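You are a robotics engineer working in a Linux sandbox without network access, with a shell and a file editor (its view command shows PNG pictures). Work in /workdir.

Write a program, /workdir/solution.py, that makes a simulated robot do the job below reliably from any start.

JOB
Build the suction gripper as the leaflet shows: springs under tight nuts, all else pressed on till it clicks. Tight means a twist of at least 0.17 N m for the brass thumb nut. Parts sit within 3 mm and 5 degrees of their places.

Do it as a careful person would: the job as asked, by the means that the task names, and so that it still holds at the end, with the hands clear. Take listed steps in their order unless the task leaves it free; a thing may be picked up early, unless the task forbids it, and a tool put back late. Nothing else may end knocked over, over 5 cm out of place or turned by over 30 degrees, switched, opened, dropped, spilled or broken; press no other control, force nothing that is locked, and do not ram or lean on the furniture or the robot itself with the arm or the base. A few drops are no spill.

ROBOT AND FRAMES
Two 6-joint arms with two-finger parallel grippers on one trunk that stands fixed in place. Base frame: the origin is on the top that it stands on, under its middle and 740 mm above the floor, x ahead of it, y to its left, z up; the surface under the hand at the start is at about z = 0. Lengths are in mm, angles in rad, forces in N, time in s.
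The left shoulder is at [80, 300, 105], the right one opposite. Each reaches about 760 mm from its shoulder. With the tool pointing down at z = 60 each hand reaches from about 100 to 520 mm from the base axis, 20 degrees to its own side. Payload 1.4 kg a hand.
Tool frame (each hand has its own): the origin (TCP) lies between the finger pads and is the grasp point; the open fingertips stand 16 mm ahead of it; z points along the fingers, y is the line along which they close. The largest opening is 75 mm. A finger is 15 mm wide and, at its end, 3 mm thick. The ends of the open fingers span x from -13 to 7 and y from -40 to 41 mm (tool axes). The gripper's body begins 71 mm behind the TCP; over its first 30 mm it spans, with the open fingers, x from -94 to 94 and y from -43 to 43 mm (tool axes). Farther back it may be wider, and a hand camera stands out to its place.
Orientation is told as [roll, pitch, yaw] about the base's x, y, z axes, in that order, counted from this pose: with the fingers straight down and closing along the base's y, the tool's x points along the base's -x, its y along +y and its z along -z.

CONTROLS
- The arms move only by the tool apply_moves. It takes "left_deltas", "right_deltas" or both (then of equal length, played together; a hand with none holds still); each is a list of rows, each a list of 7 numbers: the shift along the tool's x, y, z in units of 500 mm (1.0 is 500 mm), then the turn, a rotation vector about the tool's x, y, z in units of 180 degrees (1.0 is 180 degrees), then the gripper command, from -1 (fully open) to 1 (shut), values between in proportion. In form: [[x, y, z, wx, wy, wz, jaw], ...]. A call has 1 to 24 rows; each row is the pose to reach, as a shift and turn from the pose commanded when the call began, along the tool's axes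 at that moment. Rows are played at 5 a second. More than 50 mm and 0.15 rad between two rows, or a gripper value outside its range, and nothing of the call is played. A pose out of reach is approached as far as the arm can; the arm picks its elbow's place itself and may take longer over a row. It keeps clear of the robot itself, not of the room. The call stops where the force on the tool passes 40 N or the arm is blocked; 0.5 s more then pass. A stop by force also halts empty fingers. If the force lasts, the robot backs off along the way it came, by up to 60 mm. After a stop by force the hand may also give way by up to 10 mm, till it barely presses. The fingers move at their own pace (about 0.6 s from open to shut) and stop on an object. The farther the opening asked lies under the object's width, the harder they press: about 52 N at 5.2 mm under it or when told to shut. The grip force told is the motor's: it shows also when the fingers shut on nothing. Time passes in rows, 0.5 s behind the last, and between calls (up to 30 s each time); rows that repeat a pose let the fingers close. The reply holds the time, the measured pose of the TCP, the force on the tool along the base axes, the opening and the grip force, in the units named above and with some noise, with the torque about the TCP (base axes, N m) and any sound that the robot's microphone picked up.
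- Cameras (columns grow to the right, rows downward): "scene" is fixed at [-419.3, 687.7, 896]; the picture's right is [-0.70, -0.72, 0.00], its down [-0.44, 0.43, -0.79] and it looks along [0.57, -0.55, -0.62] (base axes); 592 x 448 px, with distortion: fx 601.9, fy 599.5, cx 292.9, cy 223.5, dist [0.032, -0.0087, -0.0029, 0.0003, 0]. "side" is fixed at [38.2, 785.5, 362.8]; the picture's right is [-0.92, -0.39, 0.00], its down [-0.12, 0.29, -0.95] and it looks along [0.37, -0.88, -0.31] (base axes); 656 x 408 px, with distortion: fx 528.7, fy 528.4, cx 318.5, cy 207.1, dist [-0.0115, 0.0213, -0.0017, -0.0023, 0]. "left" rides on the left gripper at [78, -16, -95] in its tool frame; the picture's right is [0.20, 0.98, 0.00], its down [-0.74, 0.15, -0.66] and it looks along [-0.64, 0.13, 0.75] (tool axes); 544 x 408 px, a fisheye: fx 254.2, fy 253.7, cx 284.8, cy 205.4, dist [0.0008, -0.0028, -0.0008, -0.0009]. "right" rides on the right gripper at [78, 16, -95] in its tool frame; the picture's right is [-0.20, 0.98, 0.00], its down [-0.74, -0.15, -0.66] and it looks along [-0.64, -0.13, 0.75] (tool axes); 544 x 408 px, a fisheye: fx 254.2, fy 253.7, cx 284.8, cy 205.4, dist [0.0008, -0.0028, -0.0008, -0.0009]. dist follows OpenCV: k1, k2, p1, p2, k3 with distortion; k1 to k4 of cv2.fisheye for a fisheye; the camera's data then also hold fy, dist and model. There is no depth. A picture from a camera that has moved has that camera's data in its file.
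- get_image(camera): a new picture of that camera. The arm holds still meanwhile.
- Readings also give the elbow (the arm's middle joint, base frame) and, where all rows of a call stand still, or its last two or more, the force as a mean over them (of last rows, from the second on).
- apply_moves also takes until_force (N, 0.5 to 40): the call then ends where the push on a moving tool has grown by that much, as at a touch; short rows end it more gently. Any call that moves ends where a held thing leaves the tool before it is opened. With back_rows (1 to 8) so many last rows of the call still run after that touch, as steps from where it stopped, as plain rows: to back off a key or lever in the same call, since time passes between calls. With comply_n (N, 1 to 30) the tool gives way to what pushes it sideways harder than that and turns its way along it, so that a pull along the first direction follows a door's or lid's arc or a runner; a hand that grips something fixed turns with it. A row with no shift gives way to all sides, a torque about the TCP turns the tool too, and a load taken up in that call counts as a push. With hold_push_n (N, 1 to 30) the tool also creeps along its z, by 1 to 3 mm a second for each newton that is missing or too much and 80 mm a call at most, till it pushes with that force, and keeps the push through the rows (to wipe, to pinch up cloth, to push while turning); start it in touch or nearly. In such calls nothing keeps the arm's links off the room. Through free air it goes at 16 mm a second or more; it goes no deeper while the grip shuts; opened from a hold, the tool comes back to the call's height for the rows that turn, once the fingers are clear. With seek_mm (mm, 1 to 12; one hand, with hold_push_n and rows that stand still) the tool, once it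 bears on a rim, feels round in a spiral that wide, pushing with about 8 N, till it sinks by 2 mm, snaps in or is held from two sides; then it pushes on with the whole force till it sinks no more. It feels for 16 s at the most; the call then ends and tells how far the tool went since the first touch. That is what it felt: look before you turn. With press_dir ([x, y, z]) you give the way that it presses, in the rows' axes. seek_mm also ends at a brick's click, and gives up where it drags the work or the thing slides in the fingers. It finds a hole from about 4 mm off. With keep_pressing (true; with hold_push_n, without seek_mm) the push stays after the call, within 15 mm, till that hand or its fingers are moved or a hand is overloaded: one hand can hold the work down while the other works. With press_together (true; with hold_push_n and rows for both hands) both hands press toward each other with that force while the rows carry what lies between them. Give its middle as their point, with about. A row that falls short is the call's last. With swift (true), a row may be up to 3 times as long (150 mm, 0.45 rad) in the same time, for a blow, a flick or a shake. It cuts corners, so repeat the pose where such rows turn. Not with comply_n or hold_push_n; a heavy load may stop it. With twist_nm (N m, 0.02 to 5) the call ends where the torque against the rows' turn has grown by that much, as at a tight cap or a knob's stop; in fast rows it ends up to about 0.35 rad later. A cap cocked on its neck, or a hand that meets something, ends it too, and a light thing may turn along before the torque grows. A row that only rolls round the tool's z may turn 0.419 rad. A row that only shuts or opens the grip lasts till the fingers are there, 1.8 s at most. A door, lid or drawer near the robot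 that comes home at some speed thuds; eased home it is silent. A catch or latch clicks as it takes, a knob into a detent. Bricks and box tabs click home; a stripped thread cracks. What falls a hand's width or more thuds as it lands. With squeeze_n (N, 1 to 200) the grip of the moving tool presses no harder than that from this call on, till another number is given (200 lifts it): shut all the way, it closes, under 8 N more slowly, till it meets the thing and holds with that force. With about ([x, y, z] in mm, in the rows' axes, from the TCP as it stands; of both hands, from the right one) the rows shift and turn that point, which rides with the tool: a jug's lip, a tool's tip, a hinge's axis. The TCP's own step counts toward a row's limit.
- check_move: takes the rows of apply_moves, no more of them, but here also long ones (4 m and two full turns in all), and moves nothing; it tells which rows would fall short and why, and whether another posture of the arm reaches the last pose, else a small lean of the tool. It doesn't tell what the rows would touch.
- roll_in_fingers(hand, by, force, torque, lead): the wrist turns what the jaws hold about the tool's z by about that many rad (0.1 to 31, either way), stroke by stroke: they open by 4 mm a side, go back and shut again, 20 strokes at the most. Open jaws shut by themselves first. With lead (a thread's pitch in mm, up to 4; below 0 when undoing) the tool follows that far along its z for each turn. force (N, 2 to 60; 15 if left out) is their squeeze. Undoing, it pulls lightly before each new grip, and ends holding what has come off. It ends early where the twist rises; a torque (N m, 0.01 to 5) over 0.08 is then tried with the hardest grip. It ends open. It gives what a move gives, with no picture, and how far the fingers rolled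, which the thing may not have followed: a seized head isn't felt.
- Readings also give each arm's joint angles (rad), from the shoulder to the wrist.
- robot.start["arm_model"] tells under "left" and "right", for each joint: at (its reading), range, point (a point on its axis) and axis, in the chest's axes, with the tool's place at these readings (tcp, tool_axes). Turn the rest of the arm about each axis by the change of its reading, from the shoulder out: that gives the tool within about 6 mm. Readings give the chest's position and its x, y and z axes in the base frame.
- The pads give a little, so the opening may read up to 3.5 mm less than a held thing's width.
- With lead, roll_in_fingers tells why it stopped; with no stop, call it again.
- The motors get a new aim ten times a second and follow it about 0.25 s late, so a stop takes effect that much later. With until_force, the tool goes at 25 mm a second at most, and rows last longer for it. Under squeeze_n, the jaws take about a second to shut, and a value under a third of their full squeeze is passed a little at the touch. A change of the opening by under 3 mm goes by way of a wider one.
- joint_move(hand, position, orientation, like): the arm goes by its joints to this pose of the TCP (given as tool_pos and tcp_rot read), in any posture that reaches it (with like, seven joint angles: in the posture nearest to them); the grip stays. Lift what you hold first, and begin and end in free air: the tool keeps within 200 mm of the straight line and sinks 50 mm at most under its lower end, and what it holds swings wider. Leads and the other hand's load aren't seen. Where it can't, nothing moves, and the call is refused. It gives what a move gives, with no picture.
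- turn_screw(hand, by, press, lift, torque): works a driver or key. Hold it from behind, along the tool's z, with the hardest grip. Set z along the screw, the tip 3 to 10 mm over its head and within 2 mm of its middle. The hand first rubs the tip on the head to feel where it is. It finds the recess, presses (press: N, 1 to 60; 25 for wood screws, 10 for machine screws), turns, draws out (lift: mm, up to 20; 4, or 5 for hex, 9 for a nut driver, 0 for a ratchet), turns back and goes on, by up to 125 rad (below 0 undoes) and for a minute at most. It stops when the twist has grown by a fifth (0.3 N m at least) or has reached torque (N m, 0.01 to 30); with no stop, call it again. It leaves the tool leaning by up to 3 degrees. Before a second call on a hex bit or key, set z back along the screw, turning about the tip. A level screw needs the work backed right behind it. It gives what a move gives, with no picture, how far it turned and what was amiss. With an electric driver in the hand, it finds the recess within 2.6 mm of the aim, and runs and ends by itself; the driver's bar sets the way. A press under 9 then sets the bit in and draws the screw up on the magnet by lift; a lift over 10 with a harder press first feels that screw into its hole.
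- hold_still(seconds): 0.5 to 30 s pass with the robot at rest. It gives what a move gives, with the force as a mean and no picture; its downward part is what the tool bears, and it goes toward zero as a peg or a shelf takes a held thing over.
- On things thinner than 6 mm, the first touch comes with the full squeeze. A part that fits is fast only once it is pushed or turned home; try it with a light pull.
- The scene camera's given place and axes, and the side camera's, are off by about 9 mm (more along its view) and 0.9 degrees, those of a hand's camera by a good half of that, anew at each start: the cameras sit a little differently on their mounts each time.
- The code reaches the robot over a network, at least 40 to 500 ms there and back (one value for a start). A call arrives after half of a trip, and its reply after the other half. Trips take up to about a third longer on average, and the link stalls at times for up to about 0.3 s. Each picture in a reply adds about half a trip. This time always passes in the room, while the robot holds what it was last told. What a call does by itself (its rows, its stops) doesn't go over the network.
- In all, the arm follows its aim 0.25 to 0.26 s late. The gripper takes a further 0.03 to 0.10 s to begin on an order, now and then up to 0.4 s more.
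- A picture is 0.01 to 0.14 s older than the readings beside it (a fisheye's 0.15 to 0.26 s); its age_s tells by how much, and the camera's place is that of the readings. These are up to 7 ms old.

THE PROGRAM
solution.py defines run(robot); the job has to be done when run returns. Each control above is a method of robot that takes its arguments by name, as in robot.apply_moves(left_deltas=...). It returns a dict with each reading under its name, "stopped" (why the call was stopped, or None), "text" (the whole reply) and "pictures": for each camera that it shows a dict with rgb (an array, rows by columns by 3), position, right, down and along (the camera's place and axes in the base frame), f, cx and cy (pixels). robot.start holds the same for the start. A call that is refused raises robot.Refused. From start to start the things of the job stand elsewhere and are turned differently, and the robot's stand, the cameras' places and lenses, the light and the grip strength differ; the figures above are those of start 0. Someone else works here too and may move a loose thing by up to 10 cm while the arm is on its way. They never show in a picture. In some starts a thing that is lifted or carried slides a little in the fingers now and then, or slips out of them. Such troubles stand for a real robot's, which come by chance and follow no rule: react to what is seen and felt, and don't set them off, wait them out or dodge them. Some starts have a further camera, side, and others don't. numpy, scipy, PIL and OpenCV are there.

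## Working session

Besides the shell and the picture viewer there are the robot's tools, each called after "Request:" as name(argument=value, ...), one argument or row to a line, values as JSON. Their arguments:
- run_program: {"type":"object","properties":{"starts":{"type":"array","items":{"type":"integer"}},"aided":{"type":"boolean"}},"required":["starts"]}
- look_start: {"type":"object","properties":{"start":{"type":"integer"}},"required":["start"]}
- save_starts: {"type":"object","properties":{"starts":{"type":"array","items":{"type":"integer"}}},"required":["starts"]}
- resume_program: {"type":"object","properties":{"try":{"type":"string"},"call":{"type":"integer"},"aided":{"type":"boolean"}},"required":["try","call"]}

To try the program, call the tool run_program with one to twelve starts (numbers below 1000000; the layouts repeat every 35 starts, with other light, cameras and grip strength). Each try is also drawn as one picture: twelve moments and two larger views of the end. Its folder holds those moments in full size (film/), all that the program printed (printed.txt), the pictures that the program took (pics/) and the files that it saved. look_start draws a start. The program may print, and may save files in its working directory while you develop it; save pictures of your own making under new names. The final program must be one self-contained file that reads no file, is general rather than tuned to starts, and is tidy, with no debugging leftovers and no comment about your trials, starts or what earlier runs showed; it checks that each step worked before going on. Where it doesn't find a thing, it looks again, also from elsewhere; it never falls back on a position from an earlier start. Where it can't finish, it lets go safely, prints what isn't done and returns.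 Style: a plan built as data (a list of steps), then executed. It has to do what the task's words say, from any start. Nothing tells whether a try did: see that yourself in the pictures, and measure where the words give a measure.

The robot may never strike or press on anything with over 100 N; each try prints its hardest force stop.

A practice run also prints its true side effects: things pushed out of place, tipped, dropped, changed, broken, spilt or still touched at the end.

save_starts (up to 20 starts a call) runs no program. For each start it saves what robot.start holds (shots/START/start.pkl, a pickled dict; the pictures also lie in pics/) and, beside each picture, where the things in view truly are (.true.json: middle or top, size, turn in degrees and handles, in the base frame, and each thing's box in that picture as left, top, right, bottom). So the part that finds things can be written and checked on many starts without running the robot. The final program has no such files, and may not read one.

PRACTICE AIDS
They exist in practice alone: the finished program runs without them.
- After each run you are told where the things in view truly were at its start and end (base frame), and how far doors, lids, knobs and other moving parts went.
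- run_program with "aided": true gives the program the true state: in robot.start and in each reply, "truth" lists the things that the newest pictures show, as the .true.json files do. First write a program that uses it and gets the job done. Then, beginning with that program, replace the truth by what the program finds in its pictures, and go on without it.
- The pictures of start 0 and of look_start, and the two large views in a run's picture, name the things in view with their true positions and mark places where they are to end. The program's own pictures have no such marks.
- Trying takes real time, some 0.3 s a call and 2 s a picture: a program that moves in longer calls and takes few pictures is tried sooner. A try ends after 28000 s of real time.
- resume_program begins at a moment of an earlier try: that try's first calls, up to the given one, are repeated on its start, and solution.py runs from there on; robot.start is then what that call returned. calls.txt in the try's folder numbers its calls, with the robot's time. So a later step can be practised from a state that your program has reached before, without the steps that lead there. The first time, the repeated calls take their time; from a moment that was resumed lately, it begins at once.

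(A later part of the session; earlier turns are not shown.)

```bash
cd /workdir && cat src/a_head.py src/b_things.py src/c_vis.py
```

```text
"""Builds the suction gripper of the leaflet with two soft arms and their hand cameras.

The arms are calibrated against their own fingers and the gripper plate, the loose parts are
mapped, and the leaflet's steps are worked off from a list. Lengths are in mm, angles in rad.
A pose is a pair (position, rotation matrix).
"""
from collections import Counter
from contextlib import suppress
from copy import copy, deepcopy
from dataclasses import dataclass
from functools import cache
from itertools import product

import cv2
import numpy as np
from scipy.spatial.transform import Rotation

cv2.setNumThreads(1)
norm = np.linalg.norm
UP = np.array([0.0, 0.0, 1.0])


class Trouble(Exception):
    """A step did not go as it should."""


class Stopped(Trouble):
    """A move ended early."""


# ---------------------------------------------------------------- geometry

def rx(a):
    c, s = np.cos(a), np.sin(a)
    return np.array([[1, 0, 0], [0, c, -s], [0, s, c]])


def ry(a):
    c, s = np.cos(a), np.sin(a)
    return np.array([[c, 0, s], [0, 1, 0], [-s, 0, c]])


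def rz(a):
    c, s = np.cos(a), np.sin(a)
    return np.array([[c, -s, 0], [s, c, 0], [0, 0, 1]])


def turn(vector):
    return cv2.Rodrigues(np.array(vector, float))[0]


def turn_of(matrix):
    return Rotation.from_matrix(matrix).as_rotvec()


def wrap(angle, period=2 * np.pi):
    return (angle + period / 2) % period - period / 2


def chain(a, b):
    return a[0] + a[1] @ b[0], a[1] @ b[1]


def invert(pose):
    return -pose[1].T @ pose[0], pose[1].T


def raised(pose, height):
    return pose[0] + height * UP, pose[1]


def lathe(*rings):
    """Corner points of a convex solid of revolution, from (radius, height) pairs."""
    angles = np.linspace(0, 2 * np.pi, 32, endpoint=False)
    return np.array([(r * np.cos(a), r * np.sin(a), z) for r, z in rings for a in angles])


def block(length, width, bottom, top, bevel=0.0):
    """Corner points of a box."""
    half = np.array([length, width, top - bottom]) / 2 - bevel
    corners = [signs * (half + bevel * axis) for signs in product((-1, 1), repeat=3) for axis in np.eye(3)]
    return np.unique(corners, axis=0) + (0, 0, (bottom + top) / 2)


# ---------------------------------------------------------------- the kit

@dataclass(frozen=True, eq=False)
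class Kind:
    """A sort of thing. Its origin is the middle of its underside."""
    name: str
    colour: str
    solids: list          # convex pieces
    radius: float
    height: float
    width: float = 0.0    # across the fingers
    pinch: float = 0.0    # height at which the fingertips hold it
    falls: tuple = ()     # attitudes other than upright in which it can rest
    marks: tuple = ()     # what tells its ends apart: colour, height, and whether it faces up or down
    coloured: float = 99  # height up to which its outline has its colour
    squeeze: float = 35   # N


UPRIGHT, LEANING, LYING, UPSIDE_DOWN = np.eye(3), ry(0.55), ry(np.pi / 2), ry(np.pi)
SOCKET = ("hole", 0, -1)

KEY = Kind("key", "blue", [block(32, 10, 5.5, 7)], 17, 7)
PEG = Kind("peg", "yellow", [lathe((6, 0), (6, 8.5), (5.5, 9))], 6, 9)
PORT = Kind("port", "yellow", [lathe((4, 0), (4, 6.8), (2.8, 8))], 4, 8)
TIP = Kind("stud tip", "yellow", [lathe((3, 0), (3, 7), (2, 8))], 4, 8)

CAP = Kind("blanking cap", "red", [lathe((8.5, 0), (9, 1), (9, 17), (7.8, 18))], 9, 18, 18, 5,
           (LYING, UPSIDE_DOWN), (SOCKET,))
EJECTOR = Kind("vacuum ejector", "blue", [block(50, 24, 0, 24, 1)], 28, 32, 24, 7,
               (rx(np.pi / 2), LYING, ry(2.78)), (("yellow", 30, 1),))
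SILENCER = Kind("silencer", "yellow", [lathe((8.3, 0), (9, 1), (9, 25), (8, 26))], 9, 26, 18, 7,
                (LYING, UPSIDE_DOWN), (SOCKET,), squeeze=21)
PROBE = Kind("box probe", "yellow", [lathe((11, 0), (12, 1), (12, 13)), lathe((9, 12), (9, 48.5), (5.5, 52))],
             12, 52, 18, 18, (ry(1.64),), coloured=42)
SPRING = Kind("spring", "dark", [lathe((8.2, 0), (8.2, 2)), lathe((7.2, 1), (7.2, 25)), lathe((8.2, 24), (8.2, 26))],
              8.5, 26, 16, 7, (LYING,), squeeze=28)
NUT = Kind("brass thumb nut", "yellow", [lathe((8, 0), (8, 5)), lathe((11.5, 2.8), (12.4, 3.8), (12.4, 15), (11.5, 16))],
           12.5, 16, 25, 4, (LYING, UPSIDE_DOWN), (SOCKET, ("hole", 16, 1)))
CUP = Kind("suction cup", "green", [lathe((9.5, 0), (9.5, 14)), lathe((9, 8.5), (16.8, 13.5), (16.8, 25), (11, 29)),
                                    lathe((11, 28), (18.3, 37.4))], 18, 38, 36, 12, (LEANING, LYING, UPSIDE_DOWN))
KIT = {CAP: 2, EJECTOR: 1, SILENCER: 1, PROBE: 1, SPRING: 4, NUT: 4, CUP: 4}

PLATE_HALF = np.array([68.0, 108.0])
PLATE_TOP = 50.0
STUD_TOP = 102.0
EJECTOR_TOP = PLATE_TOP + 24
SPRING_TOP = PLATE_TOP + SPRING.height
THREAD_LENGTH, THREAD_PITCH, TIGHT = 7.5, 1.25, 0.17
STUDS = ((45, 85), (45, -85), (-45, 85), (-45, -85))
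PORTS = ((50, 0), (-50, 0))
KEY_AT, PEG_AT = (0, 24), (0, -38)
FITTINGS = ([(KEY, (*KEY_AT, PLATE_TOP)), (PEG, (*PEG_AT, PLATE_TOP))]
            + [(PORT, (*at, PLATE_TOP)) for at in PORTS]
            + [(TIP, (*at, STUD_TOP - TIP.height)) for at in STUDS])


# ---------------------------------------------------------------- the arm's build

DOWN = np.diag([-1.0, 1.0, -1.0])
JOINT_MIN = np.array([-2.583, -1.536, 0.38, -1.536, 0.035, -2.059])
JOINT_MAX = np.array([3.019, 2.059, 3.054, 1.536, 3.107, 2.059])
UPPER_ARM, FOREARM, FOREARM_BEND = 264.07, np.hypot(245, 60), np.arctan2(60, 245)
WRIST, HAND, TCP_OFFSET, MOTOR_RADIUS = 74.0, 166.27, 44.0, 32.0
FULL_GAP, EMPTY_GAP, FINGER_END = 75.0, 9.5, 16.0
# Sections through a finger: z, front x, back x, and y of the inner, outer front and outer back edge.
FINGER = np.array([(16, 5.9, -6.1, 0.0, 2.8, 2.0), (-10.5, 5.8, -29.3, 0.75, 7.5, 4.0),
                   (-45, 6.0, -61.3, 3.2, 21.6, 6.0), (-62, 6.0, -77.0, 4.4, 24.0, 22.0)])


def shoulder(side):
    """The point of the first joint's axis at shoulder height; side is 1 (left) or -1 (right)."""
    return np.array([60.0, 300.0 * side, 105.0])


def forward(q, side):
    R = rz(-side * q[0])
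    p = shoulder(side) + 20 * R[:, 0]
    R = R @ ry(q[1])
    p = p + UPPER_ARM * R[:, 2]
    R = R @ ry(q[2] - np.pi / 2)
    p = p + R @ (245, 0, 60)
    R = R @ ry(q[3] - np.pi / 2)
    p = p - WRIST * R[:, 2]
    R = R @ rx(side * (q[4] - np.pi / 2)) @ rz(side * q[5])
    return p + R @ (-TCP_OFFSET, 0, -HAND), R @ DOWN


def inverse(pose, side):
    """Joint angles of a pose. One that is too far away gives a stretched elbow, out of its range."""
    p, R = pose
    w = p - TCP_OFFSET * R[:, 0] - HAND * R[:, 2] - shoulder(side)
    azimuth = np.arctan2(w[1], w[0])
    M = rz(-azimuth) @ R @ DOWN
    pitch, roll, spin = np.arctan2(M[0, 2], M[2, 2]), -np.arcsin(M[1, 2]), np.arctan2(M[1, 0], M[1, 1])
    r = np.hypot(w[0], w[1]) - 20 + WRIST * np.sin(pitch)
    z = w[2] + WRIST * np.cos(pitch)
    bend = np.arccos(min(1, max(-1, (r * r + z * z - UPPER_ARM ** 2 - FOREARM ** 2) / (2 * UPPER_ARM * FOREARM))))
    upper = np.arctan2(r, z) - np.arctan2(FOREARM * np.sin(bend), UPPER_ARM + FOREARM * np.cos(bend))
    elbow = bend + FOREARM_BEND
    return np.array([-side * azimuth, upper, elbow, pitch - upper - elbow + np.pi,
                     side * roll + np.pi / 2, side * spin])


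def joint_room(q):
    """How far the joint nearest to an end of its range is from it."""
    return min((q - JOINT_MIN).min(), (JOINT_MAX - q).min())


def finger_solids(gap, side):
    rings = [np.array([(front, inner, z), (front, outer, z), (back, rear, z), (back, inner, z)])
             for z, front, back, inner, outer, rear in FINGER]
    return [(np.vstack(pair) + (0, gap / 2, 0)) * (1, side, 1) for pair in zip(rings, rings[1:])]


@cache
def hand_points(gap, side):
    """Points all over the fingers, the gripper's body and the camera, in the tool's frame."""
    points = []
    for z in np.r_[16:-30:-6, -32:-63:-10]:
        front, back, inner, outer, rear = (np.interp(-z, -FINGER[:, 0], column) for column in FINGER.T[1:])
        for share in np.linspace(0, 1, int((front - back) / 12) + 2):
            points += [(front + share * (back - front), way * (gap / 2 + y), z)
                       for way in (1, -1) for y in (inner, outer + share * (rear - outer))]
    points += product(np.linspace(-94, 6, 8), np.linspace(-48, 48, 7), (-68,))
    points += product((-94, -44, 6), (-48, 0, 48), (-110, -160))
    points += product((62, 78, 94), np.array([-16, 0, 16]) - 16 * side, (-78, -112))
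    return np.array(points, float)


def wrist_motor(q, side):
    """Points along the axis of the motor that stands out ahead of the wrist."""
    p, R = forward(q, side)
    ahead = rz(-side * q[0]) @ ry(q[1:4].sum() - np.pi)[:, 0]
    return p - R @ (TCP_OFFSET, 0, HAND) + np.outer((-10, 15, 40, 60), ahead)


def body_room(q, side, gap):
    """How far the hand is from its own arm's base and upper arm."""
    p, R = forward(q, side)
    points = (hand_points(gap, side) @ R.T + p - shoulder(side)) @ rz(-side * q[0])
    base = np.hypot(np.hypot(points[:, 0], points[:, 1]), np.maximum(points[:, 2], 0)) - 72
    points = (points - (20, 0, 0)) @ ry(q[1])
    link = np.hypot(np.hypot(points[:, 0], points[:, 1]), np.minimum(points[:, 2], 0)) - 60
    return min(base.min(), link.min())


def attitude(yaw, lean):
    """The tool pointing down, or by lean towards the direction yaw, with its fingers closing level."""
    return rz(yaw) @ ry(-lean) @ DOWN


def resting(kind, place, R):
    """The pose of a part that has an attitude, its middle over a place, and its lowest point at that height."""
    middle = R[:, 2] * kind.height / 2
    return place - (*middle[:2], (np.vstack(kind.solids) @ R[2]).min()), R


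def heading(side, p):
    return np.arctan2(*(p[:2] - shoulder(side)[:2])[::-1])


def distance(side, p):
    return norm(p[:2] - shoulder(side)[:2])


def slope(function, x, step=1e-4):
    """Value and Jacobian of a function."""
    value = function(x)
    return value, np.array([(function(x + step * e) - value) / step for e in np.eye(len(x))]).T


# ---------------------------------------------------------------- pictures

@dataclass
class Fit:
    """The outcome of fitting an outline to a picture."""
    values: np.ndarray
    spread: np.ndarray    # covariance of the values
    support: float        # share of the visible outline that lies on an edge
    visible: float        # share of the outline that is in view


class View:
    """A hand camera's picture, with the arm's state at that time."""

    def __init__(self, picture, side, q, slack, gap):
        self.side, self.q, self.slack, self.gap = side, q, slack, gap
        self.rgb = picture["rgb"]
        self.focal = np.array([picture["f"], picture["fy"]])
        self.centre = np.array([picture["cx"], picture["cy"]])
        self.bulge = np.r_[np.array(picture["dist"])[3::-1], 1.0]
        self.camera = self.mount = self.hidden = self.balanced = None
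        self.maps, self.close = {}, False

    def lens(self, points):
        """Pixels of points in the camera's frame."""
        r = np.hypot(points[..., 0], points[..., 1]) + 1e-9
        angle = np.arctan2(r, points[..., 2])
        bent = angle * np.polyval(self.bulge, np.minimum(angle, 1.3) ** 2)
        return points[..., :2] * (bent / r)[..., None] * self.focal + self.centre

    def pixel(self, points):
        return self.lens((np.asarray(points, float) - self.camera[0]) @ self.camera[1])

    def ground(self, pixels, height):
        """Where the rays through pixels meet a level plane."""
        m = (np.asarray(pixels, float) - self.centre) / self.focal
        bent = np.hypot(m[..., 0], m[..., 1]) + 1e-9
        angle = bent
        for _ in range(4):
            angle = bent / np.polyval(self.bulge, np.minimum(angle, 1.3) ** 2)
        ray = np.concatenate([m * (np.sin(angle) / bent)[..., None], np.cos(angle)[..., None]], -1)
        ray = ray @ self.camera[1].T
        return self.camera[0] + ray * ((height - self.camera[0][2]) / np.minimum(ray[..., 2], -1e-3))[..., None]

    def paint(self, mask, solids, pose):
        """Fills in the silhouette of solids whose pose is given in the camera's frame."""
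        for solid in solids:
            rim = self.outline([solid], pose, 6)[1]
            cv2.fillPoly(mask, [np.round(rim * 8).astype(np.int32)], 1, shift=3)
        return mask

    def prepare(self, mount):
        """Masks the hand and the lens's rim, and takes the table's colour as white."""
        self.mount = mount
        rows, columns = np.indices(self.rgb.shape[:2])
        mask = (np.hypot(columns - columns.mean(), rows - rows.mean()) > 0.485 * columns.shape[1]).astype(np.uint8)
        body = block(96, 110, -110, -60) + (-42, 0, 0)
        self.paint(mask, finger_solids(self.gap, 1) + finger_solids(self.gap, -1) + [body], invert(mount))
        self.hidden = cv2.dilate(mask, np.ones((5, 5), np.uint8)) > 0
        rgb = self.rgb.astype(np.float32)
        sample = rgb[:240:4, ::4][~self.hidden[:240:4, ::4]]
        sample = sample[sample.max(1) >= min(70, np.median(sample))] + 1
        tint = sample / sample.mean(1, keepdims=True)
        warm = tint[:, 0] - tint[:, 2]
        low, high = np.percentile(warm, (50, 85))
        self.balanced = rgb / np.median(tint[(warm >= low) & (warm <= high)], 0)

    def behind(self, things):
        """The same view without what lies behind some (solids, pose) pairs."""
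        mask = np.zeros(self.hidden.shape, np.uint8)
        for solids, pose in things:
            pose = chain(invert(self.camera), pose)
            self.paint(mask, [solid for solid in solids if (solid @ pose[1][2] + pose[0][2]).min() > 5], pose)
        view = copy(self)
        view.hidden = self.hidden | (cv2.dilate(mask, np.ones((3, 3), np.uint8)) > 0)
        return view

    def up_close(self):
        """The same view for a part in the hand's shadow, which shows by the light that it takes away."""
        view = copy(self)
        view.maps, view.close = {}, True
        return view

    def shows(self, pixels):
        u, v = np.round(pixels).astype(int).T
        rows, columns = self.hidden.shape
        inside = (u >= 3) & (u < columns - 3) & (v >= 3) & (v < rows - 3)
        return inside & ~self.hidden[np.clip(v, 0, rows - 1), np.clip(u, 0, columns - 1)]

    def has_table_round(self, part):
        """Whether a part's surroundings have the table's tint; the floor is bluer."""
        ring = self.pixel(part.middle + lathe((part.kind.radius + 22, 0)))
        ring = ring[self.shows(ring)]
        if len(ring) < 4:
            return False
        red, _, blue = (sample(channel, ring) for channel in cv2.split(self.balanced))
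        return np.median((blue - red) / (blue + 15)) < 0.075

    def colour(self, name):
        """Two maps of a colour: its amount, which mixes linearly at edges, and its share of the brightness."""
        if name not in self.maps:
            r, g, b = cv2.split(cv2.GaussianBlur(self.balanced, (0, 0), 0.7))
            bright = np.maximum(np.maximum(r, g), b)
            if name == "hole":
< truncated lines 360-382 >
...   peaks = (depth == cv2.dilate(depth, np.ones((11, 11), np.uint8))) & (depth > 1.3)
        pixels = cv2.connectedComponentsWithStats(peaks.astype(np.uint8))[3][1:]
        return pixels, depth[tuple(np.round(pixels).astype(int).T[::-1])] + 1

    def outline(self, solids, pose, spacing=1.5):
        """The silhouette of solids posed in the camera's frame: own points, pixels, outward normals."""
        middle = pose[0] + pose[1] @ np.vstack(solids).mean(0)
        along = middle / norm(middle)
        right = np.array([along[2], 0, -along[0]]) / np.hypot(along[0], along[2])
        axes = np.array([right, np.cross(along, right), along]).T

        def flat(points):
            g = (points @ pose[1].T + pose[0]) @ axes
            return g[:, :2] / np.maximum(g[:, 2:], 1.0) * self.focal[0]

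        hulls = []
        for solid in solids:
            order = cv2.convexHull(flat(solid).astype(np.float32), returnPoints=False)[:, 0]
            corners = solid[np.r_[order, order[0]]]
            hulls.append((corners, flat(corners)))
        points, tangents = [], []
        for corners, hull in hulls:
            sides = np.diff(hull, axis=0)
            lengths = np.hypot(*sides.T)
            ends = np.r_[0, np.cumsum(lengths)]
            count = int(np.clip(ends[-1] / spacing, 12, 400))
            run = (np.arange(count) + 0.5) * ends[-1] / count
            i = np.searchsorted(ends, run) - 1
            tangent = corners[i + 1] - corners[i]
            point = corners[i] + tangent * ((run - ends[i]) / lengths[i])[:, None]
            outside = flat(point) + 0.3 * sides[i, ::-1] * (1, -1) / lengths[i, None]
            free = np.ones(count, bool)
            for _, other in hulls:
                if other is not hull:
                    e, d = np.diff(other, axis=0), outside[:, None] - other[:-1]
                    free &= ~(e[:, 0] * d[..., 1] > e[:, 1] * d[..., 0]).all(1)
            points.append(point[free])
            tangents.append(tangent[free])
        points, tangents = np.vstack(points), np.vstack(tangents)
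        pixels = self.lens(points @ pose[1].T + pose[0])
        step = self.lens((points + 1e-3 * tangents) @ pose[1].T + pose[0]) - pixels
        return points, pixels, step[:, ::-1] * (1, -1) / (norm(step, axis=1, keepdims=True) + 1e-12)

    def telling(self, kind, points):
        """Which points of a thing's outline show in its colour's maps."""
        return self.close | (points[:, 2] <= kind.coloured)

    def search(self, kind, pose, reach):
        """The shift, within reach pixels, that lays a thing's outline best on its colour's edges."""
        points, pixels, normals = self.outline(kind.solids, pose, 3)
        steps = np.arange(-int(reach), int(reach) + 1)
        shifts = np.stack(np.meshgrid(steps, steps), -1).reshape(-1, 2)
        shifts = shifts[np.hypot(*shifts.T) <= reach]
        share = self.colour(kind.colour)[1]
        spots = pixels + shifts[:, None]
        contrast = sample(share, spots - 1.5 * normals) - sample(share, spots + 1.5 * normals)
        contrast *= self.shows(spots.reshape(-1, 2)).reshape(contrast.shape) & self.telling(kind, points)
        return shifts[np.tanh(contrast / 0.25).sum(1).argmax()]

    def fit(self, kind, posed, values, prior):
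        """Fits the values of posed(values), a pose in the camera's frame; prior is their spread about zero."""
        amount, share = self.colour(kind.colour)
        # One more value: by how many pixels blur and shading swell the outline.
        values, weight = np.r_[values, 0.0], np.diag(1 / np.r_[prior, 0.4] ** 2)
        for reach in (3, 2, 1.5):
            points, pixels, normals = self.outline(kind.solids, posed(values[:-1]))
            pixels = pixels + (values[-1] - 0.35) * normals
            visible = self.shows(pixels).mean()
            seen = self.shows(pixels) & self.telling(kind, points)
            if seen.sum() < 8:
                return Fit(values[:-1], np.linalg.inv(weight)[:-1, :-1], 0.0, 0.0)
            points, pixels, normals = points[seen], pixels[seen], normals[seen]

            def across(v):
                p, R = posed(v[:-1])
                return (self.lens(points @ R.T + p) * normals).sum(1) + v[-1]

            miss, sharp = find_edges(amount, pixels, normals, reach)
            edge = pixels + miss[:, None] * normals
            clear = (sharp > 0) & (sample(share, edge - 1.5 * normals) - sample(share, edge + 1.5 * normals) > 0.1)
            trust = clear / (1 + (3 * miss / reach) ** 2) * min(1, 40 / len(miss))
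            J = slope(across, values)[1]
            spread = np.linalg.inv(J.T @ (J * trust[:, None]) + weight)
            step = spread @ (J.T @ (trust * miss) - weight @ values)
            values = values + step
        return Fit(values[:-1], spread[:-1, :-1], np.mean(clear & (abs(miss - J @ step) < 0.9)), visible)

    def spot(self, kind, pose, reach):
        """Finds a thing near its expected pose: the pixel of its middle and the fit."""
        p, R = chain(invert(self.camera), pose)
        middle = p + R[:, 2] * kind.height / 2
        sideways = np.linalg.pinv(slope(self.lens, middle)[1])
        fit = self.fit(kind, lambda v: (p + sideways @ v, R), self.search(kind, (p, R), reach), (50, 50))
        return self.lens(middle + sideways @ fit.values), fit

    def marked(self, kind, pose):
        """Above zero if the coils, hole or port that should face the camera show, below zero if they do not."""
        p, R = pose
        if kind is SPRING:
            coils = self.pixel(p + lathe(*((5, z) for z in range(4, 23))) @ R.T)
            glints = np.average(sample(self.colour("glint")[1], coils), weights=self.shows(coils) + 1e-9)
            return min(glints / 0.018 - 1.2, 0.3)
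        for colour, height, way in kind.marks:
            centre = p + height * R[:, 2]
            facing = way * R[:, 2] @ (self.camera[0] - centre) / norm(self.camera[0] - centre)
            inner, outer = (self.pixel(centre + lathe((radius, 0)) @ R.T) for radius in (2.6, 5.8))
            if facing > (0.4 if colour == "hole" else 0.0) and self.shows(outer).all():
                share = self.colour(colour)[1]
                contrast = sample(share, inner) - sample(share, outer) * (colour == "hole")
                return np.tanh((contrast.mean() - 0.08) / 0.3)
        return 0.0


def without_glints(image):
    return cv2.morphologyEx(image, cv2.MORPH_OPEN, cv2.getStructuringElement(cv2.MORPH_ELLIPSE, (5, 5)))


def sample(image, pixels):
    spots = np.asarray(pixels, np.float32)
    rows = spots.reshape(len(spots), -1, 2)
    return cv2.remap(image, rows, None, cv2.INTER_LINEAR, borderMode=cv2.BORDER_REPLICATE).reshape(spots.shape[:-1])


def find_edges(image, pixels, normals, reach):
    """Along each normal, how far out the image falls most steeply, and by how much."""
    steps = np.arange(-reach - 1.25, reach + 1.3, 0.5)
    profile = sample(image, pixels[:, None] + normals[:, None] * steps[:, None])
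    fall = profile[:, :-3] - profile[:, 3:]
    best = fall[:, 1:-1].argmax(1) + 1
    before, peak, after = (fall[np.arange(len(best)), best + k] for k in (-1, 0, 1))
    between = np.clip((before - after) / np.minimum(before - 2 * peak + after, -1e-6), -1, 1)
    return steps[best] + 0.75 + 0.25 * between, peak * ((peak >= before) & (peak >= after))


def shifted_mount(mount, error):
    return mount[0] + error[:3], turn(error[3:]) @ mount[1]


def fit_mount(views, mount):
    """How the camera truly sits on the hand, from the open fingers in several pictures: error, covariance."""
    view = views[0]
    dark = -cv2.GaussianBlur(np.mean([v.rgb.mean(2, dtype=np.float32) for v in views], 0), (0, 0), 0.7)
    weight = np.diag(1 / np.array([6, 6, 6, 0.007, 0.007, 0.007]) ** 2)

    def rim(side, error, upto):
        points, pixels, normals = view.outline(finger_solids(view.gap, side)[:2], invert(shifted_mount(mount, error)))
        keep = points[:, 2] > upto
        return points[keep], pixels[keep], normals[keep]

    def seen(points, error):
        p, R = shifted_mount(mount, error)
        return view.lens((points - p) @ R)

    error = np.zeros(6)
    shifts = np.mgrid[-45:46, -45:46].reshape(2, -1).T
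    found = []
    for side in (1, -1):
        _, pixels, normals = rim(side, error, -12)
        spots = pixels + shifts[:, None]
        contrast = sample(dark, spots - 2 * normals) - sample(dark, spots + 2 * normals)
        found.append(shifts[np.minimum(contrast, 60).sum(1).argmax()])
    tips = np.array([(3, side * view.gap / 2, 8) for side in (1, -1)])
    J = slope(lambda e: seen(tips, e).ravel(), error)[1]
    error = np.linalg.solve(J.T @ J + weight, J.T @ np.concatenate(found))
    for reach in (8, 6, 5, 4, 3, 2, 2):
        points, pixels, normals = (np.vstack(both) for both in zip(rim(1, error, -40), rim(-1, error, -40)))
        miss, sharp = find_edges(dark, pixels, normals, reach)
        trust = 0.5 * (sharp > 6) / (1 + (4 * miss / reach) ** 2)
        J = slope(lambda e: (seen(points, e) * normals).sum(1), error)[1]
        spread = np.linalg.inv(J.T @ (J * trust[:, None]) + weight)
        error = error + spread @ (J.T @ (trust * miss) - weight @ error)
    if np.mean((sharp > 6) & (abs(miss) < 1)) < 0.5:
        raise Trouble("the fingers could not be made out in a hand camera's pictures")
    return error, spread + np.diag([0.05, 0.02, 0.05, 0, 0, 0])


# ---------------------------------------------------------------- calibration

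class Calibration:
    """A Kalman filter over the plate's place and the ways in which each arm differs from its readings."""
    ZERO, SHIFT, TILT, SAG, PLAY, MOUNT, LOCAL = (slice(a, b) for a, b in (
        (0, 6), (6, 9), (9, 11), (11, 14), (14, 20), (20, 26), (26, 32)))
    SIZE = 32
    LOCAL_SPREAD = np.array([0.9, 0.9, 0.9, 0.0035, 0.0035, 0.0035])
    BACKLASH = np.array([2.2, 1.4, 0.4, 1.5, 2.1, 1.7]) / 1000
    REST = np.array([0.0, 0.44, 1.33, 1.37, 1.56, 0.0])

    def __init__(self, mounts):
        self.mounts = mounts
        mean = np.zeros(self.SIZE)
        mean[self.TILT] = 0, -0.014
        mean[self.SAG] = 0.006, 0.004, 0.012
        mean[self.PLAY] = -self.BACKLASH
        spread = np.r_[0.01, 0.02, 0.02, 0.06, 0.03, 0.03, [6] * 3, 0.008, 0.012, 0.005, 0.012, 0.012,
                       [0.0008] * 6, [6] * 3, [0.007] * 3, self.LOCAL_SPREAD]
        self.x = np.r_[0, 0, 0, mean, mean]
        self.P = np.diag(np.r_[30, 30, 0.06, spread, spread] ** 2)
        self.last = {1: self.REST, -1: self.REST}

    def index(self, side, part=slice(None)):
        return (3 + (side < 0) * self.SIZE + np.arange(self.SIZE))[part]

    def own(self, side):
        return self.x[self.index(side)]

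    def set_mount(self, side, error, spread):
        i = self.index(side, self.MOUNT)
        self.x[i], self.P[np.ix_(i, i)] = error, spread

    def nearness(self, side, q):
        """How much of the error seen in the last picture still holds in another posture."""
        return np.exp(-0.03 - norm((q - self.last[side]) * (1, 1, 1, 1, 1, 0.4)) / 0.8)

    def tool(self, side, q, slack, own=None):
        """The tool's true pose; slack tells, from -1 to 1, which way each joint last turned."""
        own = self.own(side) if own is None else own
        upper, fore = 1.05 * np.sin(q[1]), np.sin(q[1] + q[2] - FOREARM_BEND) + 0.3 * np.sin(q[1:4].sum())
        sag = own[self.SAG]
        bent = q + own[self.ZERO] + own[self.PLAY] * slack + (0, sag[0] * upper + sag[1] * fore, sag[2] * fore, 0, 0, 0)
        p, R = forward(bent, side)
        # Joint zeros turn the hand but leave its place at rest about right.
        p = p - forward(self.REST + own[self.ZERO], side)[0] + forward(self.REST, side)[0]
        tilt, foot = turn((*own[self.TILT], 0)), shoulder(side)
        local = own[self.LOCAL] * self.nearness(side, q)
        return tilt @ (p - foot) + foot + own[self.SHIFT] + local[:3], turn(local[3:]) @ tilt @ R

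    def joints(self, side, pose, slack=0.0, rounds=4):
        """The joint readings at which the tool truly has a pose."""
        asked = pose
        for _ in range(rounds):
            q = inverse(asked, side)
            read, true = forward(q, side), self.tool(side, q, slack)
            asked = pose[0] + read[0] - true[0], read[1] @ true[1].T @ pose[1]
        return inverse(asked, side)

    def mount(self, side, own=None):
        return shifted_mount(self.mounts[side], (self.own(side) if own is None else own)[self.MOUNT])

    def camera(self, view, own=None):
        return chain(self.tool(view.side, view.q, view.slack, own), self.mount(view.side, own))

    def on_plate(self, at, plate=None):
        """The pose of a place on the plate; its x runs along the key."""
        x, y, yaw = self.x[:3] if plate is None else plate
        return np.array([x, y, 0]) + rz(yaw) @ at, rz(yaw + np.pi / 2)

    def observe(self, view, fittings):
        """Takes in the fittings that a picture shows and places its camera. Returns those that were found."""
        local, keep = self.index(view.side, self.LOCAL), self.nearness(view.side, view.q)
        self.x[local] *= keep
        self.P[local] *= keep
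        self.P[:, local] *= keep
        self.P[local, local] += (1 - keep ** 2) * self.LOCAL_SPREAD ** 2
        self.last[view.side] = view.q
        used = np.r_[0:3, self.index(view.side)]
        middles = np.array([at + UP * kind.height / 2 for kind, at in fittings]).reshape(-1, 3)

        def predict(state):
            p, R = self.camera(view, state[3:])
            return view.lens((middles @ rz(state[2]).T + (*state[:2], 0) - p) @ R).ravel()

        found, J = [], None
        view.camera = self.camera(view)
        for i, (kind, at) in enumerate(fittings):
            pose, rows = self.on_plate(at), slice(2 * i, 2 * i + 2)
            expected = predict(self.x[used])[rows]
            if norm(pose[0] - view.camera[0]) > (450 if kind in (KEY, PEG) else 340) or not view.shows(expected):
                continue
            if J is None:
                J = slope(predict, self.x[used], 1e-5)[1]
            H = np.zeros((2, len(self.x)))
            H[:, used] = J[rows]
            doubt = H @ self.P @ H.T
            reach = 2 + 3 * np.sqrt(np.linalg.eigvalsh(doubt)[1])
            if reach > {KEY: 200, PEG: 25}.get(kind, 14):
                continue
            pixel, fit = view.spot(kind, pose, min(reach, 45))
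            doubt = doubt + fit.spread * 0.5 + np.eye(2) * (0.2 ** 2 + (0.02 * norm(pixel - expected)) ** 2)
            miss = pixel - expected
            if fit.visible < 0.8 or fit.support < 0.65 or miss @ np.linalg.solve(doubt, miss) > 20:
                continue
            gain = self.P @ H.T @ np.linalg.inv(doubt)
            self.x += gain @ miss
            self.P -= gain @ doubt @ gain.T
            view.camera = self.camera(view)
            found.append((kind, at))
            if norm(miss) > 3:
                J = None
        return found
```

```bash
cd /workdir && cat src/d_arm.py src/e_bench.py
```

```text
# ---------------------------------------------------------------- moving an arm

PAD = np.array([-1.5, 0.0, 10.0])


class Arm:
    """One arm. Its joints trail their aims by friction, so each aim is set ahead by that much."""
    STIFFNESS = np.array([80, 80, 80, 10, 10, 10])    # N m / rad

    def __init__(self, robot, side, calibration, sounds):
        self.robot, self.side, self.calibration, self.sounds = robot, side, calibration, sounds
        self.name = "left" if side > 0 else "right"
        self.opening = FULL_GAP
        self.friction = np.ones(6)
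        self.slack = np.zeros(6)
        self.aim = self.q = inverse(read_pose(robot.start, self.name), side)
        self.read(robot.start)

    def read(self, reply):
        self.reply, before = reply, self.q
        self.q = inverse(read_pose(reply, self.name), self.side)
        self.gap = reply[self.name + "_finger_gap"]
        self.force = np.array(reply[self.name + "_contact_force"])
        self.twist = reply[self.name + "_moment"][2]
        lag, drift = self.aim - self.q, (self.q - before) / Calibration.BACKLASH
        self.slack = np.where(abs(lag) > 0.004, np.sign(lag), np.clip(self.slack + drift, -1, 1))
        self.listen(reply)

    def listen(self, reply):
        for line in reply["text"].split("\n"):
            if line.startswith("heard:"):
                self.sounds.update(line.replace(",", " ").split()[1:])

    @property
    def pose(self):
        return self.calibration.tool(self.side, self.q, self.slack)

    def lag(self, q, way):
        """How far joints that turn these ways (1, -1 or 0) trail their aims."""
        reach = distance(self.side, forward(q, self.side)[0])
        usual = np.where(way > 0, (6, 4 + 0.043 * reach, 17, 20, 15, 11), (6, 0.075 * reach, 20, 22, 15, 11))
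        return way * self.friction * usual / 1000

    def joints(self, pose, rounds=3):
        return self.calibration.joints(self.side, pose, self.slack, rounds)

    def eased(self, pose):
        """The joints for a pose, with the tool tipped outward as far as it takes to reach it."""
        across = rz(heading(self.side, pose[0])) @ (0, -1, 0)
        for tip in np.arange(0, 1.3, 0.04):
            tipped = pose[0], turn(tip * across) @ pose[1]
            q = self.joints(tipped, 1)
            if q[3] < JOINT_MAX[3] - 0.045 and q[2] > JOINT_MIN[2] + 0.1:
                break
        return np.clip(self.joints(tipped), JOINT_MIN + 0.03, JOINT_MAX - 0.03)

    def play(self, aims, **options):
        """Sends joint aims as rows, with more rows between those that lie too far apart."""
        steps, pace = [self.aim], 3.2 if options.get("swift") else 1
        for aim in np.clip(aims, JOINT_MIN + 0.012, JOINT_MAX - 0.012):
            a, b = forward(steps[-1], self.side), forward(aim, self.side)
            count = int(max(norm(a[0] - b[0]) / 42, norm(turn_of(a[1].T @ b[1])) / 0.135) / pace) + 1
            steps += list(np.linspace(steps[-1], aim, count + 1)[1:])
        for first in range(1, len(steps), 24):
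            batch, back = steps[first:first + 24], invert(forward(self.aim, self.side))
            moves = [chain(back, forward(aim, self.side)) for aim in batch]
            rows = [[*(p / 500).tolist(), *(turn_of(R) / np.pi).tolist(), 1 - 2 * self.opening / FULL_GAP] for p, R in moves]
            try:
                reply = self.robot.apply_moves(**{self.name + "_deltas": rows}, **options)
            except self.robot.Refused as refusal:
                raise Trouble(f"a move of the {self.name} arm was refused: {refusal}") from refusal
            self.aim = batch[-1]
            self.read(reply)
            if self.reply["stopped"] or "out of reach" in self.reply["text"]:
                why = self.reply["stopped"] or "a pose was out of reach"
                self.regain()
                raise Stopped(f"the {self.name} arm was stopped: {why}")

    def regain(self):
        """Gives the arm a known aim again after a call that has changed it."""
        self.aim = np.clip(self.q, JOINT_MIN + 0.03, JOINT_MAX - 0.03)
        p, R = forward(self.aim, self.side)
        angles = Rotation.from_matrix(R @ DOWN).as_euler("xyz")
        with suppress(self.robot.Refused):
            self.read(self.robot.joint_move(hand=self.name, position=p.tolist(), orientation=angles.tolist(),
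                                            like=self.reply[self.name + "_joint angles"]))

    def follow(self, path, rest=1, load=None, **options):
        """Goes through joint readings, pushing with a load if one is given. Returns how each joint last turned."""
        aims, last, way = [], self.q, np.zeros(6)
        for q in path:
            moving = abs(q - last) > 0.002
            way, last = np.where(moving, np.sign(q - last), way), np.where(moving, q, last)
            play = Calibration.BACKLASH * (way - self.slack) * abs(way)
            aims.append(last + play + self.lag(q, way) + (0 if load is None else self.strain(q, PAD, load)))
        self.play(aims + aims[-1:] * rest, **options)
        return way

    def strain(self, q, point, force, twist=0.0):
        """How far beyond q the aims must lie for a point of the tool's frame to push, and to twist clockwise."""
        def work(x):
            p, R = forward(x, self.side)
            return (p + R @ point) @ force / 1000 - turn_of(R @ forward(q, self.side)[1].T)[2] * twist

        return slope(work, q)[1] / self.STIFFNESS

    def line(self, start, end, step=33.0):
        """Joint readings along a straight line, bent where it would pass close by the arm's base."""
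        turns = [turn_of(rz(-heading(self.side, p)) @ R @ DOWN) for p, R in (start, end)]
        nearest = min(220, distance(self.side, start[0]), distance(self.side, end[0]))
        sweep = heading(self.side, end[0]) - heading(self.side, start[0])
        count = int(max(norm(end[0] - start[0]) / step, norm(turns[1] - turns[0] + sweep * UP) / 0.115)) + 1
        path = []
        for share in np.arange(1, count + 1) / count:
            p = start[0] + share * (end[0] - start[0])
            outward = rz(heading(self.side, p))
            p = p + outward[:, 0] * max(nearest - distance(self.side, p), 0)
            path.append(self.eased((p, outward @ turn(turns[0] + share * (turns[1] - turns[0])) @ DOWN)))
        return path

    def glide(self, pose, step=25.0):
        self.follow(self.line(self.pose, pose, step))

    def travel(self, pose, height):
        """Goes up to a height, across, and down to a pose."""
        start = self.pose
        up, over = (raised(end, max(height - end[0][2], 0)) for end in (start, pose))
        path = []
        for a, b, step in ((start, up, 22), (up, over, 36), (over, pose, 25)):
            if norm(a[0] - b[0]) > 2 or not np.allclose(a[1], b[1]):
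                path += self.line(a, b, step)
                path += path[-1:]
        way = self.follow(path or [self.q])
        usual = self.lag(self.q, way)
        self.friction *= 1 + 0.1 * np.clip((self.aim - self.q - usual) * usual / (usual ** 2 + 0.006 ** 2), -0.5, 0.5)

    def settle(self, pose, within, step=25.0):
        """Glides to a pose and corrects what is left."""
        for _ in range(4):
            self.glide(pose, step)
            left = norm(self.pose[0] - pose[0])
            if left < within:
                return
            if left > 15:
                raise Trouble(f"something is in the way of the {self.name} arm")

    def set_opening(self, opening, rows=2, **options):
        self.opening = opening
        self.play([self.aim] * rows, **options)

    def look(self):
        reply = self.robot.get_image(camera=self.name)
        self.listen(reply)
        return View(reply["pictures"][self.name], self.side, self.q, self.slack, self.gap)


def read_pose(reply, name):
    return np.array(reply[name + "_tool_pos"]), Rotation.from_euler("xyz", reply[name + "_tcp_rot"]).as_matrix() @ DOWN


def read_mount(reply, name):
    """Where a hand's camera is said to sit, in the tool's frame."""
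    picture = reply["pictures"][name]
    axes = Rotation.from_matrix(np.array([picture["right"], picture["down"], picture["along"]]).T).as_matrix()
    return chain(invert(read_pose(reply, name)), (np.array(picture["position"]), axes))


# ---------------------------------------------------------------- what is on the bench

@dataclass(eq=False)
class Part:
    kind: Kind
    pose: tuple
    seat: tuple = None        # its place on the plate, once it is on
    fast: bool = False        # whether it is known to be home there
    sure: bool = True         # whether its attitude is beyond doubt
    seen_from: float = 1e3    # distance of the view that gave its pose
    relays: int = 0           # how often it has been set down on the way

    @property
    def middle(self):
        return self.pose[0] + self.pose[1][:, 2] * self.kind.height / 2

    @property
    def upright(self):
        return self.pose[1][2, 2] > 0.9

    @property
    def turnable(self):
        """Whether its turn on the table matters."""
        return self.kind is EJECTOR or abs(self.pose[1][2, 2]) < 0.9

    @property
    def level(self):
        """The height of what it rests on."""
        return PLATE_TOP if self.middle[2] > PLATE_TOP else 0.0

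    @property
    def top(self):
        return max(post[3] for post in self.posts())

    def posts(self):
        """Upright cylinders that take it in: x, y, radius, top."""
        p, R = self.pose
        if self.kind is EJECTOR:
            body = [p + R @ (x, 0, 12) for x in (-15, 0, 15)]
            return [(x, y, 15, z + (9 if self.seat else 14)) for x, y, z in body]
        upright = abs(R[2, 2])
        reach = max(self.kind.height / 2 - 0.6 * self.kind.radius, 0)
        top = self.middle[2] + upright * self.kind.height / 2 + np.sqrt(max(1 - upright ** 2, 0)) * self.kind.radius
        return [(*(self.middle + R[:, 2] * z)[:2], self.kind.radius, top)
                for z in ((0,) if upright > 0.95 else (-reach, 0, reach))]


class Bench:
    """The plate, the parts and whatever else the hands must keep clear of."""

    def __init__(self, calibration):
        self.calibration = calibration
        self.parts = []
        self.mirages = []       # places where a part was seen but none was
        self.mislaid = set()    # the kinds of which a part has gone missing and not been looked for
        self.upset = {}         # the kinds of which a part may have fallen over, with its likeliest axis

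    def loose(self, kind=None):
        return [part for part in self.parts if part.seat is None and kind in (None, part.kind)]

    def at(self, seat):
        return next((part for part in self.parts if part.seat == seat), None)

    def missing(self):
        """The kinds of which not all parts are known."""
        return [kind for kind, count in KIT.items() if sum(part.kind is kind for part in self.parts) < count]

    def forget(self, part):
        self.parts = [other for other in self.parts if other is not part]
        self.mislaid.add(part.kind)

    def lose(self, part, axis=0 * UP):
        """Forgets a part that may now lie in any attitude."""
        self.forget(part)
        self.upset[part.kind] = axis

    def posts(self, *skip):
        robot = [(0, 0, 58, 1000)] + [(*shoulder(side)[:2], 55, 110) for side in (1, -1)]
        studs = [(*self.calibration.on_plate((*at, 0))[0][:2], 4.5, STUD_TOP) for at in STUDS]
        return np.array(robot + studs + [post for part in self.parts if part not in skip for post in part.posts()])

    @property
    def top(self):
        """The height of the tallest thing on the table."""
        return max([STUD_TOP] + [part.top for part in self.parts])

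    def gaps(self, points, posts):
        """How far each point is from the posts and the plate, whose top counts as a little lower to allow work on it."""
        beside = np.hypot(points[:, :1] - posts[:, 0], points[:, 1:2] - posts[:, 1]) - posts[:, 2]
        local = abs(self.from_plate(points)[:, :2]) - PLATE_HALF
        plate = np.maximum(np.hypot(*np.maximum(local, 0).T) + np.minimum(local.max(1), 0), points[:, 2] - PLATE_TOP + 4)
        return np.minimum(np.maximum(beside, points[:, 2:] - posts[:, 3]).min(1), plate)

    def leaflet_gaps(self, points):
        """The leaflet's board leans back somewhere behind the plate."""
        x, y, z = self.from_plate(points).T
        return np.maximum(258 + 0.3 * z - x, abs(y) - 340)

    def from_plate(self, points):
        x, y, yaw = self.calibration.x[:3]
        return (points - (x, y, 0)) @ rz(yaw)

    def off_plate(self, part):
        """A sideways shift that keeps a part clear of the plate's edge as it is lifted."""
        local = self.from_plate(part.middle)[:2]
        away = local - np.clip(local, -PLATE_HALF, PLATE_HALF)
        need = np.clip(part.kind.radius + 8 - norm(away), 0, 8)
        return rz(self.calibration.x[2]) @ (*away, 0) * need / (norm(away) + 1e-9)

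    def fittings(self):
        """The plate's marks that no part covers yet, the ejector's port among them once it is on."""
        on = [part for part in self.parts if part.seat]
        marks = FITTINGS + [(PORT, (*KEY_AT, EJECTOR_TOP)) for part in on if part.fast and part.kind is EJECTOR]
        covered = [part.seat for part in on] + [(*part.seat[:2], STUD_TOP - TIP.height) for part in on if part.kind is NUT]
        return [(kind, at) for kind, at in marks if at not in covered] + [
            (part.kind, part.seat) for part in on if part.fast and part.kind in (CAP, SILENCER, NUT)]

    def screens(self, level):
        """What can hide a part at a level, or be taken for one: the plate, in tiles, and all that stands on it."""
        on_plate = self.calibration.on_plate
        tile = block(PLATE_HALF[1] / 2, PLATE_HALF[0], PLATE_TOP - 10, PLATE_TOP)
        tiles = [([tile], on_plate((*(PLATE_HALF * at), 0))) for at in product((-0.5, 0.5), (-0.75, -0.25, 0.25, 0.75))]
        return (([(kind.solids, on_plate(at)) for kind, at in FITTINGS] if level else tiles)
                + [([lathe((4, PLATE_TOP), (4, STUD_TOP))], on_plate((*at, 0))) for at in STUDS]
                + [(part.kind.solids, part.pose) for part in self.parts if part.seat])

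    def in_front(self, part, view):
        """The parts that are nearer to a camera than one of them."""
        far = norm(part.middle - view.camera[0])
        return [(other.kind.solids, other.pose) for other in self.parts if norm(other.middle - view.camera[0]) < far]

    def guess_plate(self, view):
        """Tries blue and yellow patches as key and peg. Yields how many fittings agree, and the plate's place."""
        keys, pegs = (view.ground(view.blobs(kind.colour)[0], PLATE_TOP + kind.height) for kind in (KEY, PEG))
        for key, peg in product(keys, pegs):
            if abs(norm(key - peg) - (KEY_AT[1] - PEG_AT[1])) < 14 and norm(key - view.camera[0]) < 430:
                yaw = wrap(np.arctan2(key[1] - peg[1], key[0] - peg[0]) - np.pi / 2)
                trial = deepcopy(self.calibration)
                trial.x[:3] = *(key - rz(yaw) @ (*KEY_AT, 0))[:2], yaw
                yield len(trial.observe(copy(view), FITTINGS)), trial.x[:3]

    def sightings(self, view, level):
        """Missing parts that a picture seems to show at a level."""
        rest = view.behind([(part.kind.solids, part.pose) for part in self.loose()])
        for kind in self.missing():
            attitudes = (UPRIGHT, *kind.falls) if kind in self.upset else () if level else (UPRIGHT,)
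            for pixel, half_width in zip(*rest.blobs(kind.colour)):
                for R in attitudes:
                    part = Part(kind, resting(kind, level * UP, R))
                    middle = view.ground(pixel, part.middle[2])
                    place, scale = np.r_[middle[:2], level], view.focal[0] / norm(middle - view.camera[0])
                    if scale < 0.6 or not 0.3 < half_width / scale / kind.width < 0.9 or not self.may_hold(place):
                        continue
                    reach = 2 + 0.4 * scale * max(kind.height, kind.radius)
                    part.pose, fit = max((locate(view, Part(kind, resting(kind, place, rz(yaw) @ R)), reach)
                                          for yaw in np.arange(12 if part.turnable else 1) * np.pi / 6),
                                         key=lambda found: found[1].support * (found[1].visible > 0.5))
                    if fit.visible > 0.5 and fit.support > 0.5 and (level or view.has_table_round(part)):
                        yield part
                        if part.turnable and not part.upright:
                            yield Part(kind, resting(kind, np.r_[part.middle[:2], level], rz(np.pi) @ part.pose[1]))

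    def may_hold(self, p):
        """Whether a loose part can rest there."""
        beyond_plate = (abs(self.from_plate(p)[:2]) - PLATE_HALF).max()
        if p[2] > 0:
            return beyond_plate < 0
        under_arm = abs(p[0] - 60) < 45 and abs(abs(p[1]) - 300) < 110
        return self.leaflet_gaps(p[None])[0] > -15 and norm(p[:2]) > 62 and beyond_plate > -12 and not under_arm

    def judge(self, part, views):
        """How well the pictures bear a part out, and how much they count. Takes its pose from them."""
        found = []
        for view in sorted((view for view in views if view.shows(view.pixel(part.middle))),
                           key=lambda view: norm(part.middle - view.camera[0]))[:6]:
            far = norm(part.middle - view.camera[0])
            if far < 440:
                pose, fit = locate(view, part, 2 + 6 * view.focal[0] / far)
                if fit.visible > 0.5:
                    score = fit.support * (1 + 0.4 * view.marked(part.kind, pose))
                    found.append((score, fit.visible ** 2 * (300 / far) ** 2, far, pose))
        if not found:
            return 0.0, 0.0
        score, weight, far, pose = max(found, key=lambda f: f[0] ** 4 * f[1])
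        if score > 0.5 and far < max(1.3 * part.seen_from, 240):
            part.pose, part.seen_from = pose, far
        scores, weights = np.array([f[:2] for f in found]).T
        return (scores @ weights / weights.sum() + score) / 2, weights.sum()

    def update(self, views):
        """Drops the loose parts that are gone from their places and adds those that are missing."""
        clear = {level: [view.behind(self.screens(level)) for view in views] for level in (0.0, PLATE_TOP)}
        for part in self.loose():
            score, weight = self.judge(part, clear[part.level])
            if weight > 0.8 and score < 0.3:
                self.forget(part)
        new = []
        for level in clear if self.missing() else ():
            for view in clear[level]:
                for part in self.sightings(view, level):
                    if not any(other.kind is part.kind and norm(other.middle - part.middle) < 5
                               and other.pose[1][:, 2] @ part.pose[1][:, 2] > 0.97 for _, other in new):
                        score, weight = self.judge(part, clear[level])
                        doubt = 0.1 / (weight + 0.1) + 0.2 * sum(norm(p - part.middle) < 12 for p in self.mirages)
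                        likely = 0.04 * part.pose[1][:, 2] @ self.upset.get(part.kind, 0 * UP)
                        part.sure = part.kind not in self.upset or (weight > 5 and len(views) > 2)
                        new.append((score + likely - doubt, part))
        for score, part in sorted(new, key=lambda pair: -pair[0]):
            if score > 0.5 and part.kind in self.missing() and all(
                    norm((part.middle - other.middle)[:2]) > 0.45 * (part.kind.width + other.kind.width)
                    for other in self.loose()):
                self.parts.append(part)


def locate(view, part, reach):
    """Fits a resting part's place to a picture, and from close by also its height: its pose and the fit."""
    middle, back = part.middle, invert(view.camera)
    prior = np.array([*((4, 4, 2.5) if view.close else (10, 10, 1e-3)), 0.4 if part.turnable else 1e-4])
    shift = view.search(part.kind, chain(back, part.pose), reach)
    found = middle + prior[:3] * (np.linalg.pinv(slope(view.pixel, middle)[1] * prior[:3]) @ shift)

    def posed(v):
        return chain((found + v[:3], rz(v[3])), (part.pose[0] - middle, part.pose[1]))

    fit = view.fit(part.kind, lambda v: chain(back, posed(v)), np.zeros(4), prior)
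    return posed(fit.values), fit


def centred(grip, kind):
    """A part's pose in the tool's frame once the closing fingers have squared it, and its width between them."""
    p, R = grip
    middle, across = (p + R[:, 2] * kind.height / 2) * (1, 0, 1), R[1] * (1, 1, 0)
    flats = kind is EJECTOR or abs(R[1, 2]) > 0.7
    if flats:
        across = R[1] * (abs(R[1]) == abs(R[1]).max())
    R = Rotation.align_vectors([(0, 1, 0)], [R @ across])[0].as_matrix() @ R
    width = np.ptp(np.vstack(kind.solids) @ R[1]) if flats else kind.width
    return (middle - R[:, 2] * kind.height / 2, R), width


def fit_grip(view, kind, grip, starts, prior):
    """Fits a held part to a picture, by a shift along the tool's axes and a turn about the pads: grip and change."""
    def posed(v):
        return chain((PAD + v[:3], ry(v[3])), (grip[0] - PAD, grip[1]))

    fits = [view.fit(kind, lambda v: chain(invert(view.mount), posed(v)), start, prior) for start in starts]
    fit = max(fits, key=lambda fit: fit.support - 0.03 * norm(fit.values / prior))
    change = fit.values * (fit.support > 0.4 and fit.visible > 0.2)
    return posed(change), change


def first_grip(view, kind, grip):
    """Where a part is that the fingers have just closed on."""
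    return fit_grip(view, kind, grip, [(x, 0, 0, 0) for x in range(-6, 7, 3)], (3, 0.5, 3, 1e-4))[0]


def later_grip(view, kind, grip, slight):
    """Where a part is that may have slid or tipped in the fingers. A slight tip is put down to the picture."""
    starts = [(0, 0, z, tip) for z, tip in product(range(-6, 16, 3), (0, 0.3, -0.3))]
    tipped, change = fit_grip(view, kind, grip, starts, (1.2, 0.5, 4, 0.15))
    if abs(change[3]) > slight:
        return tipped
    return fit_grip(view, kind, grip, [change * (1, 1, 1, 0)], (2, 0.5, 4, 1e-4))[0]
```

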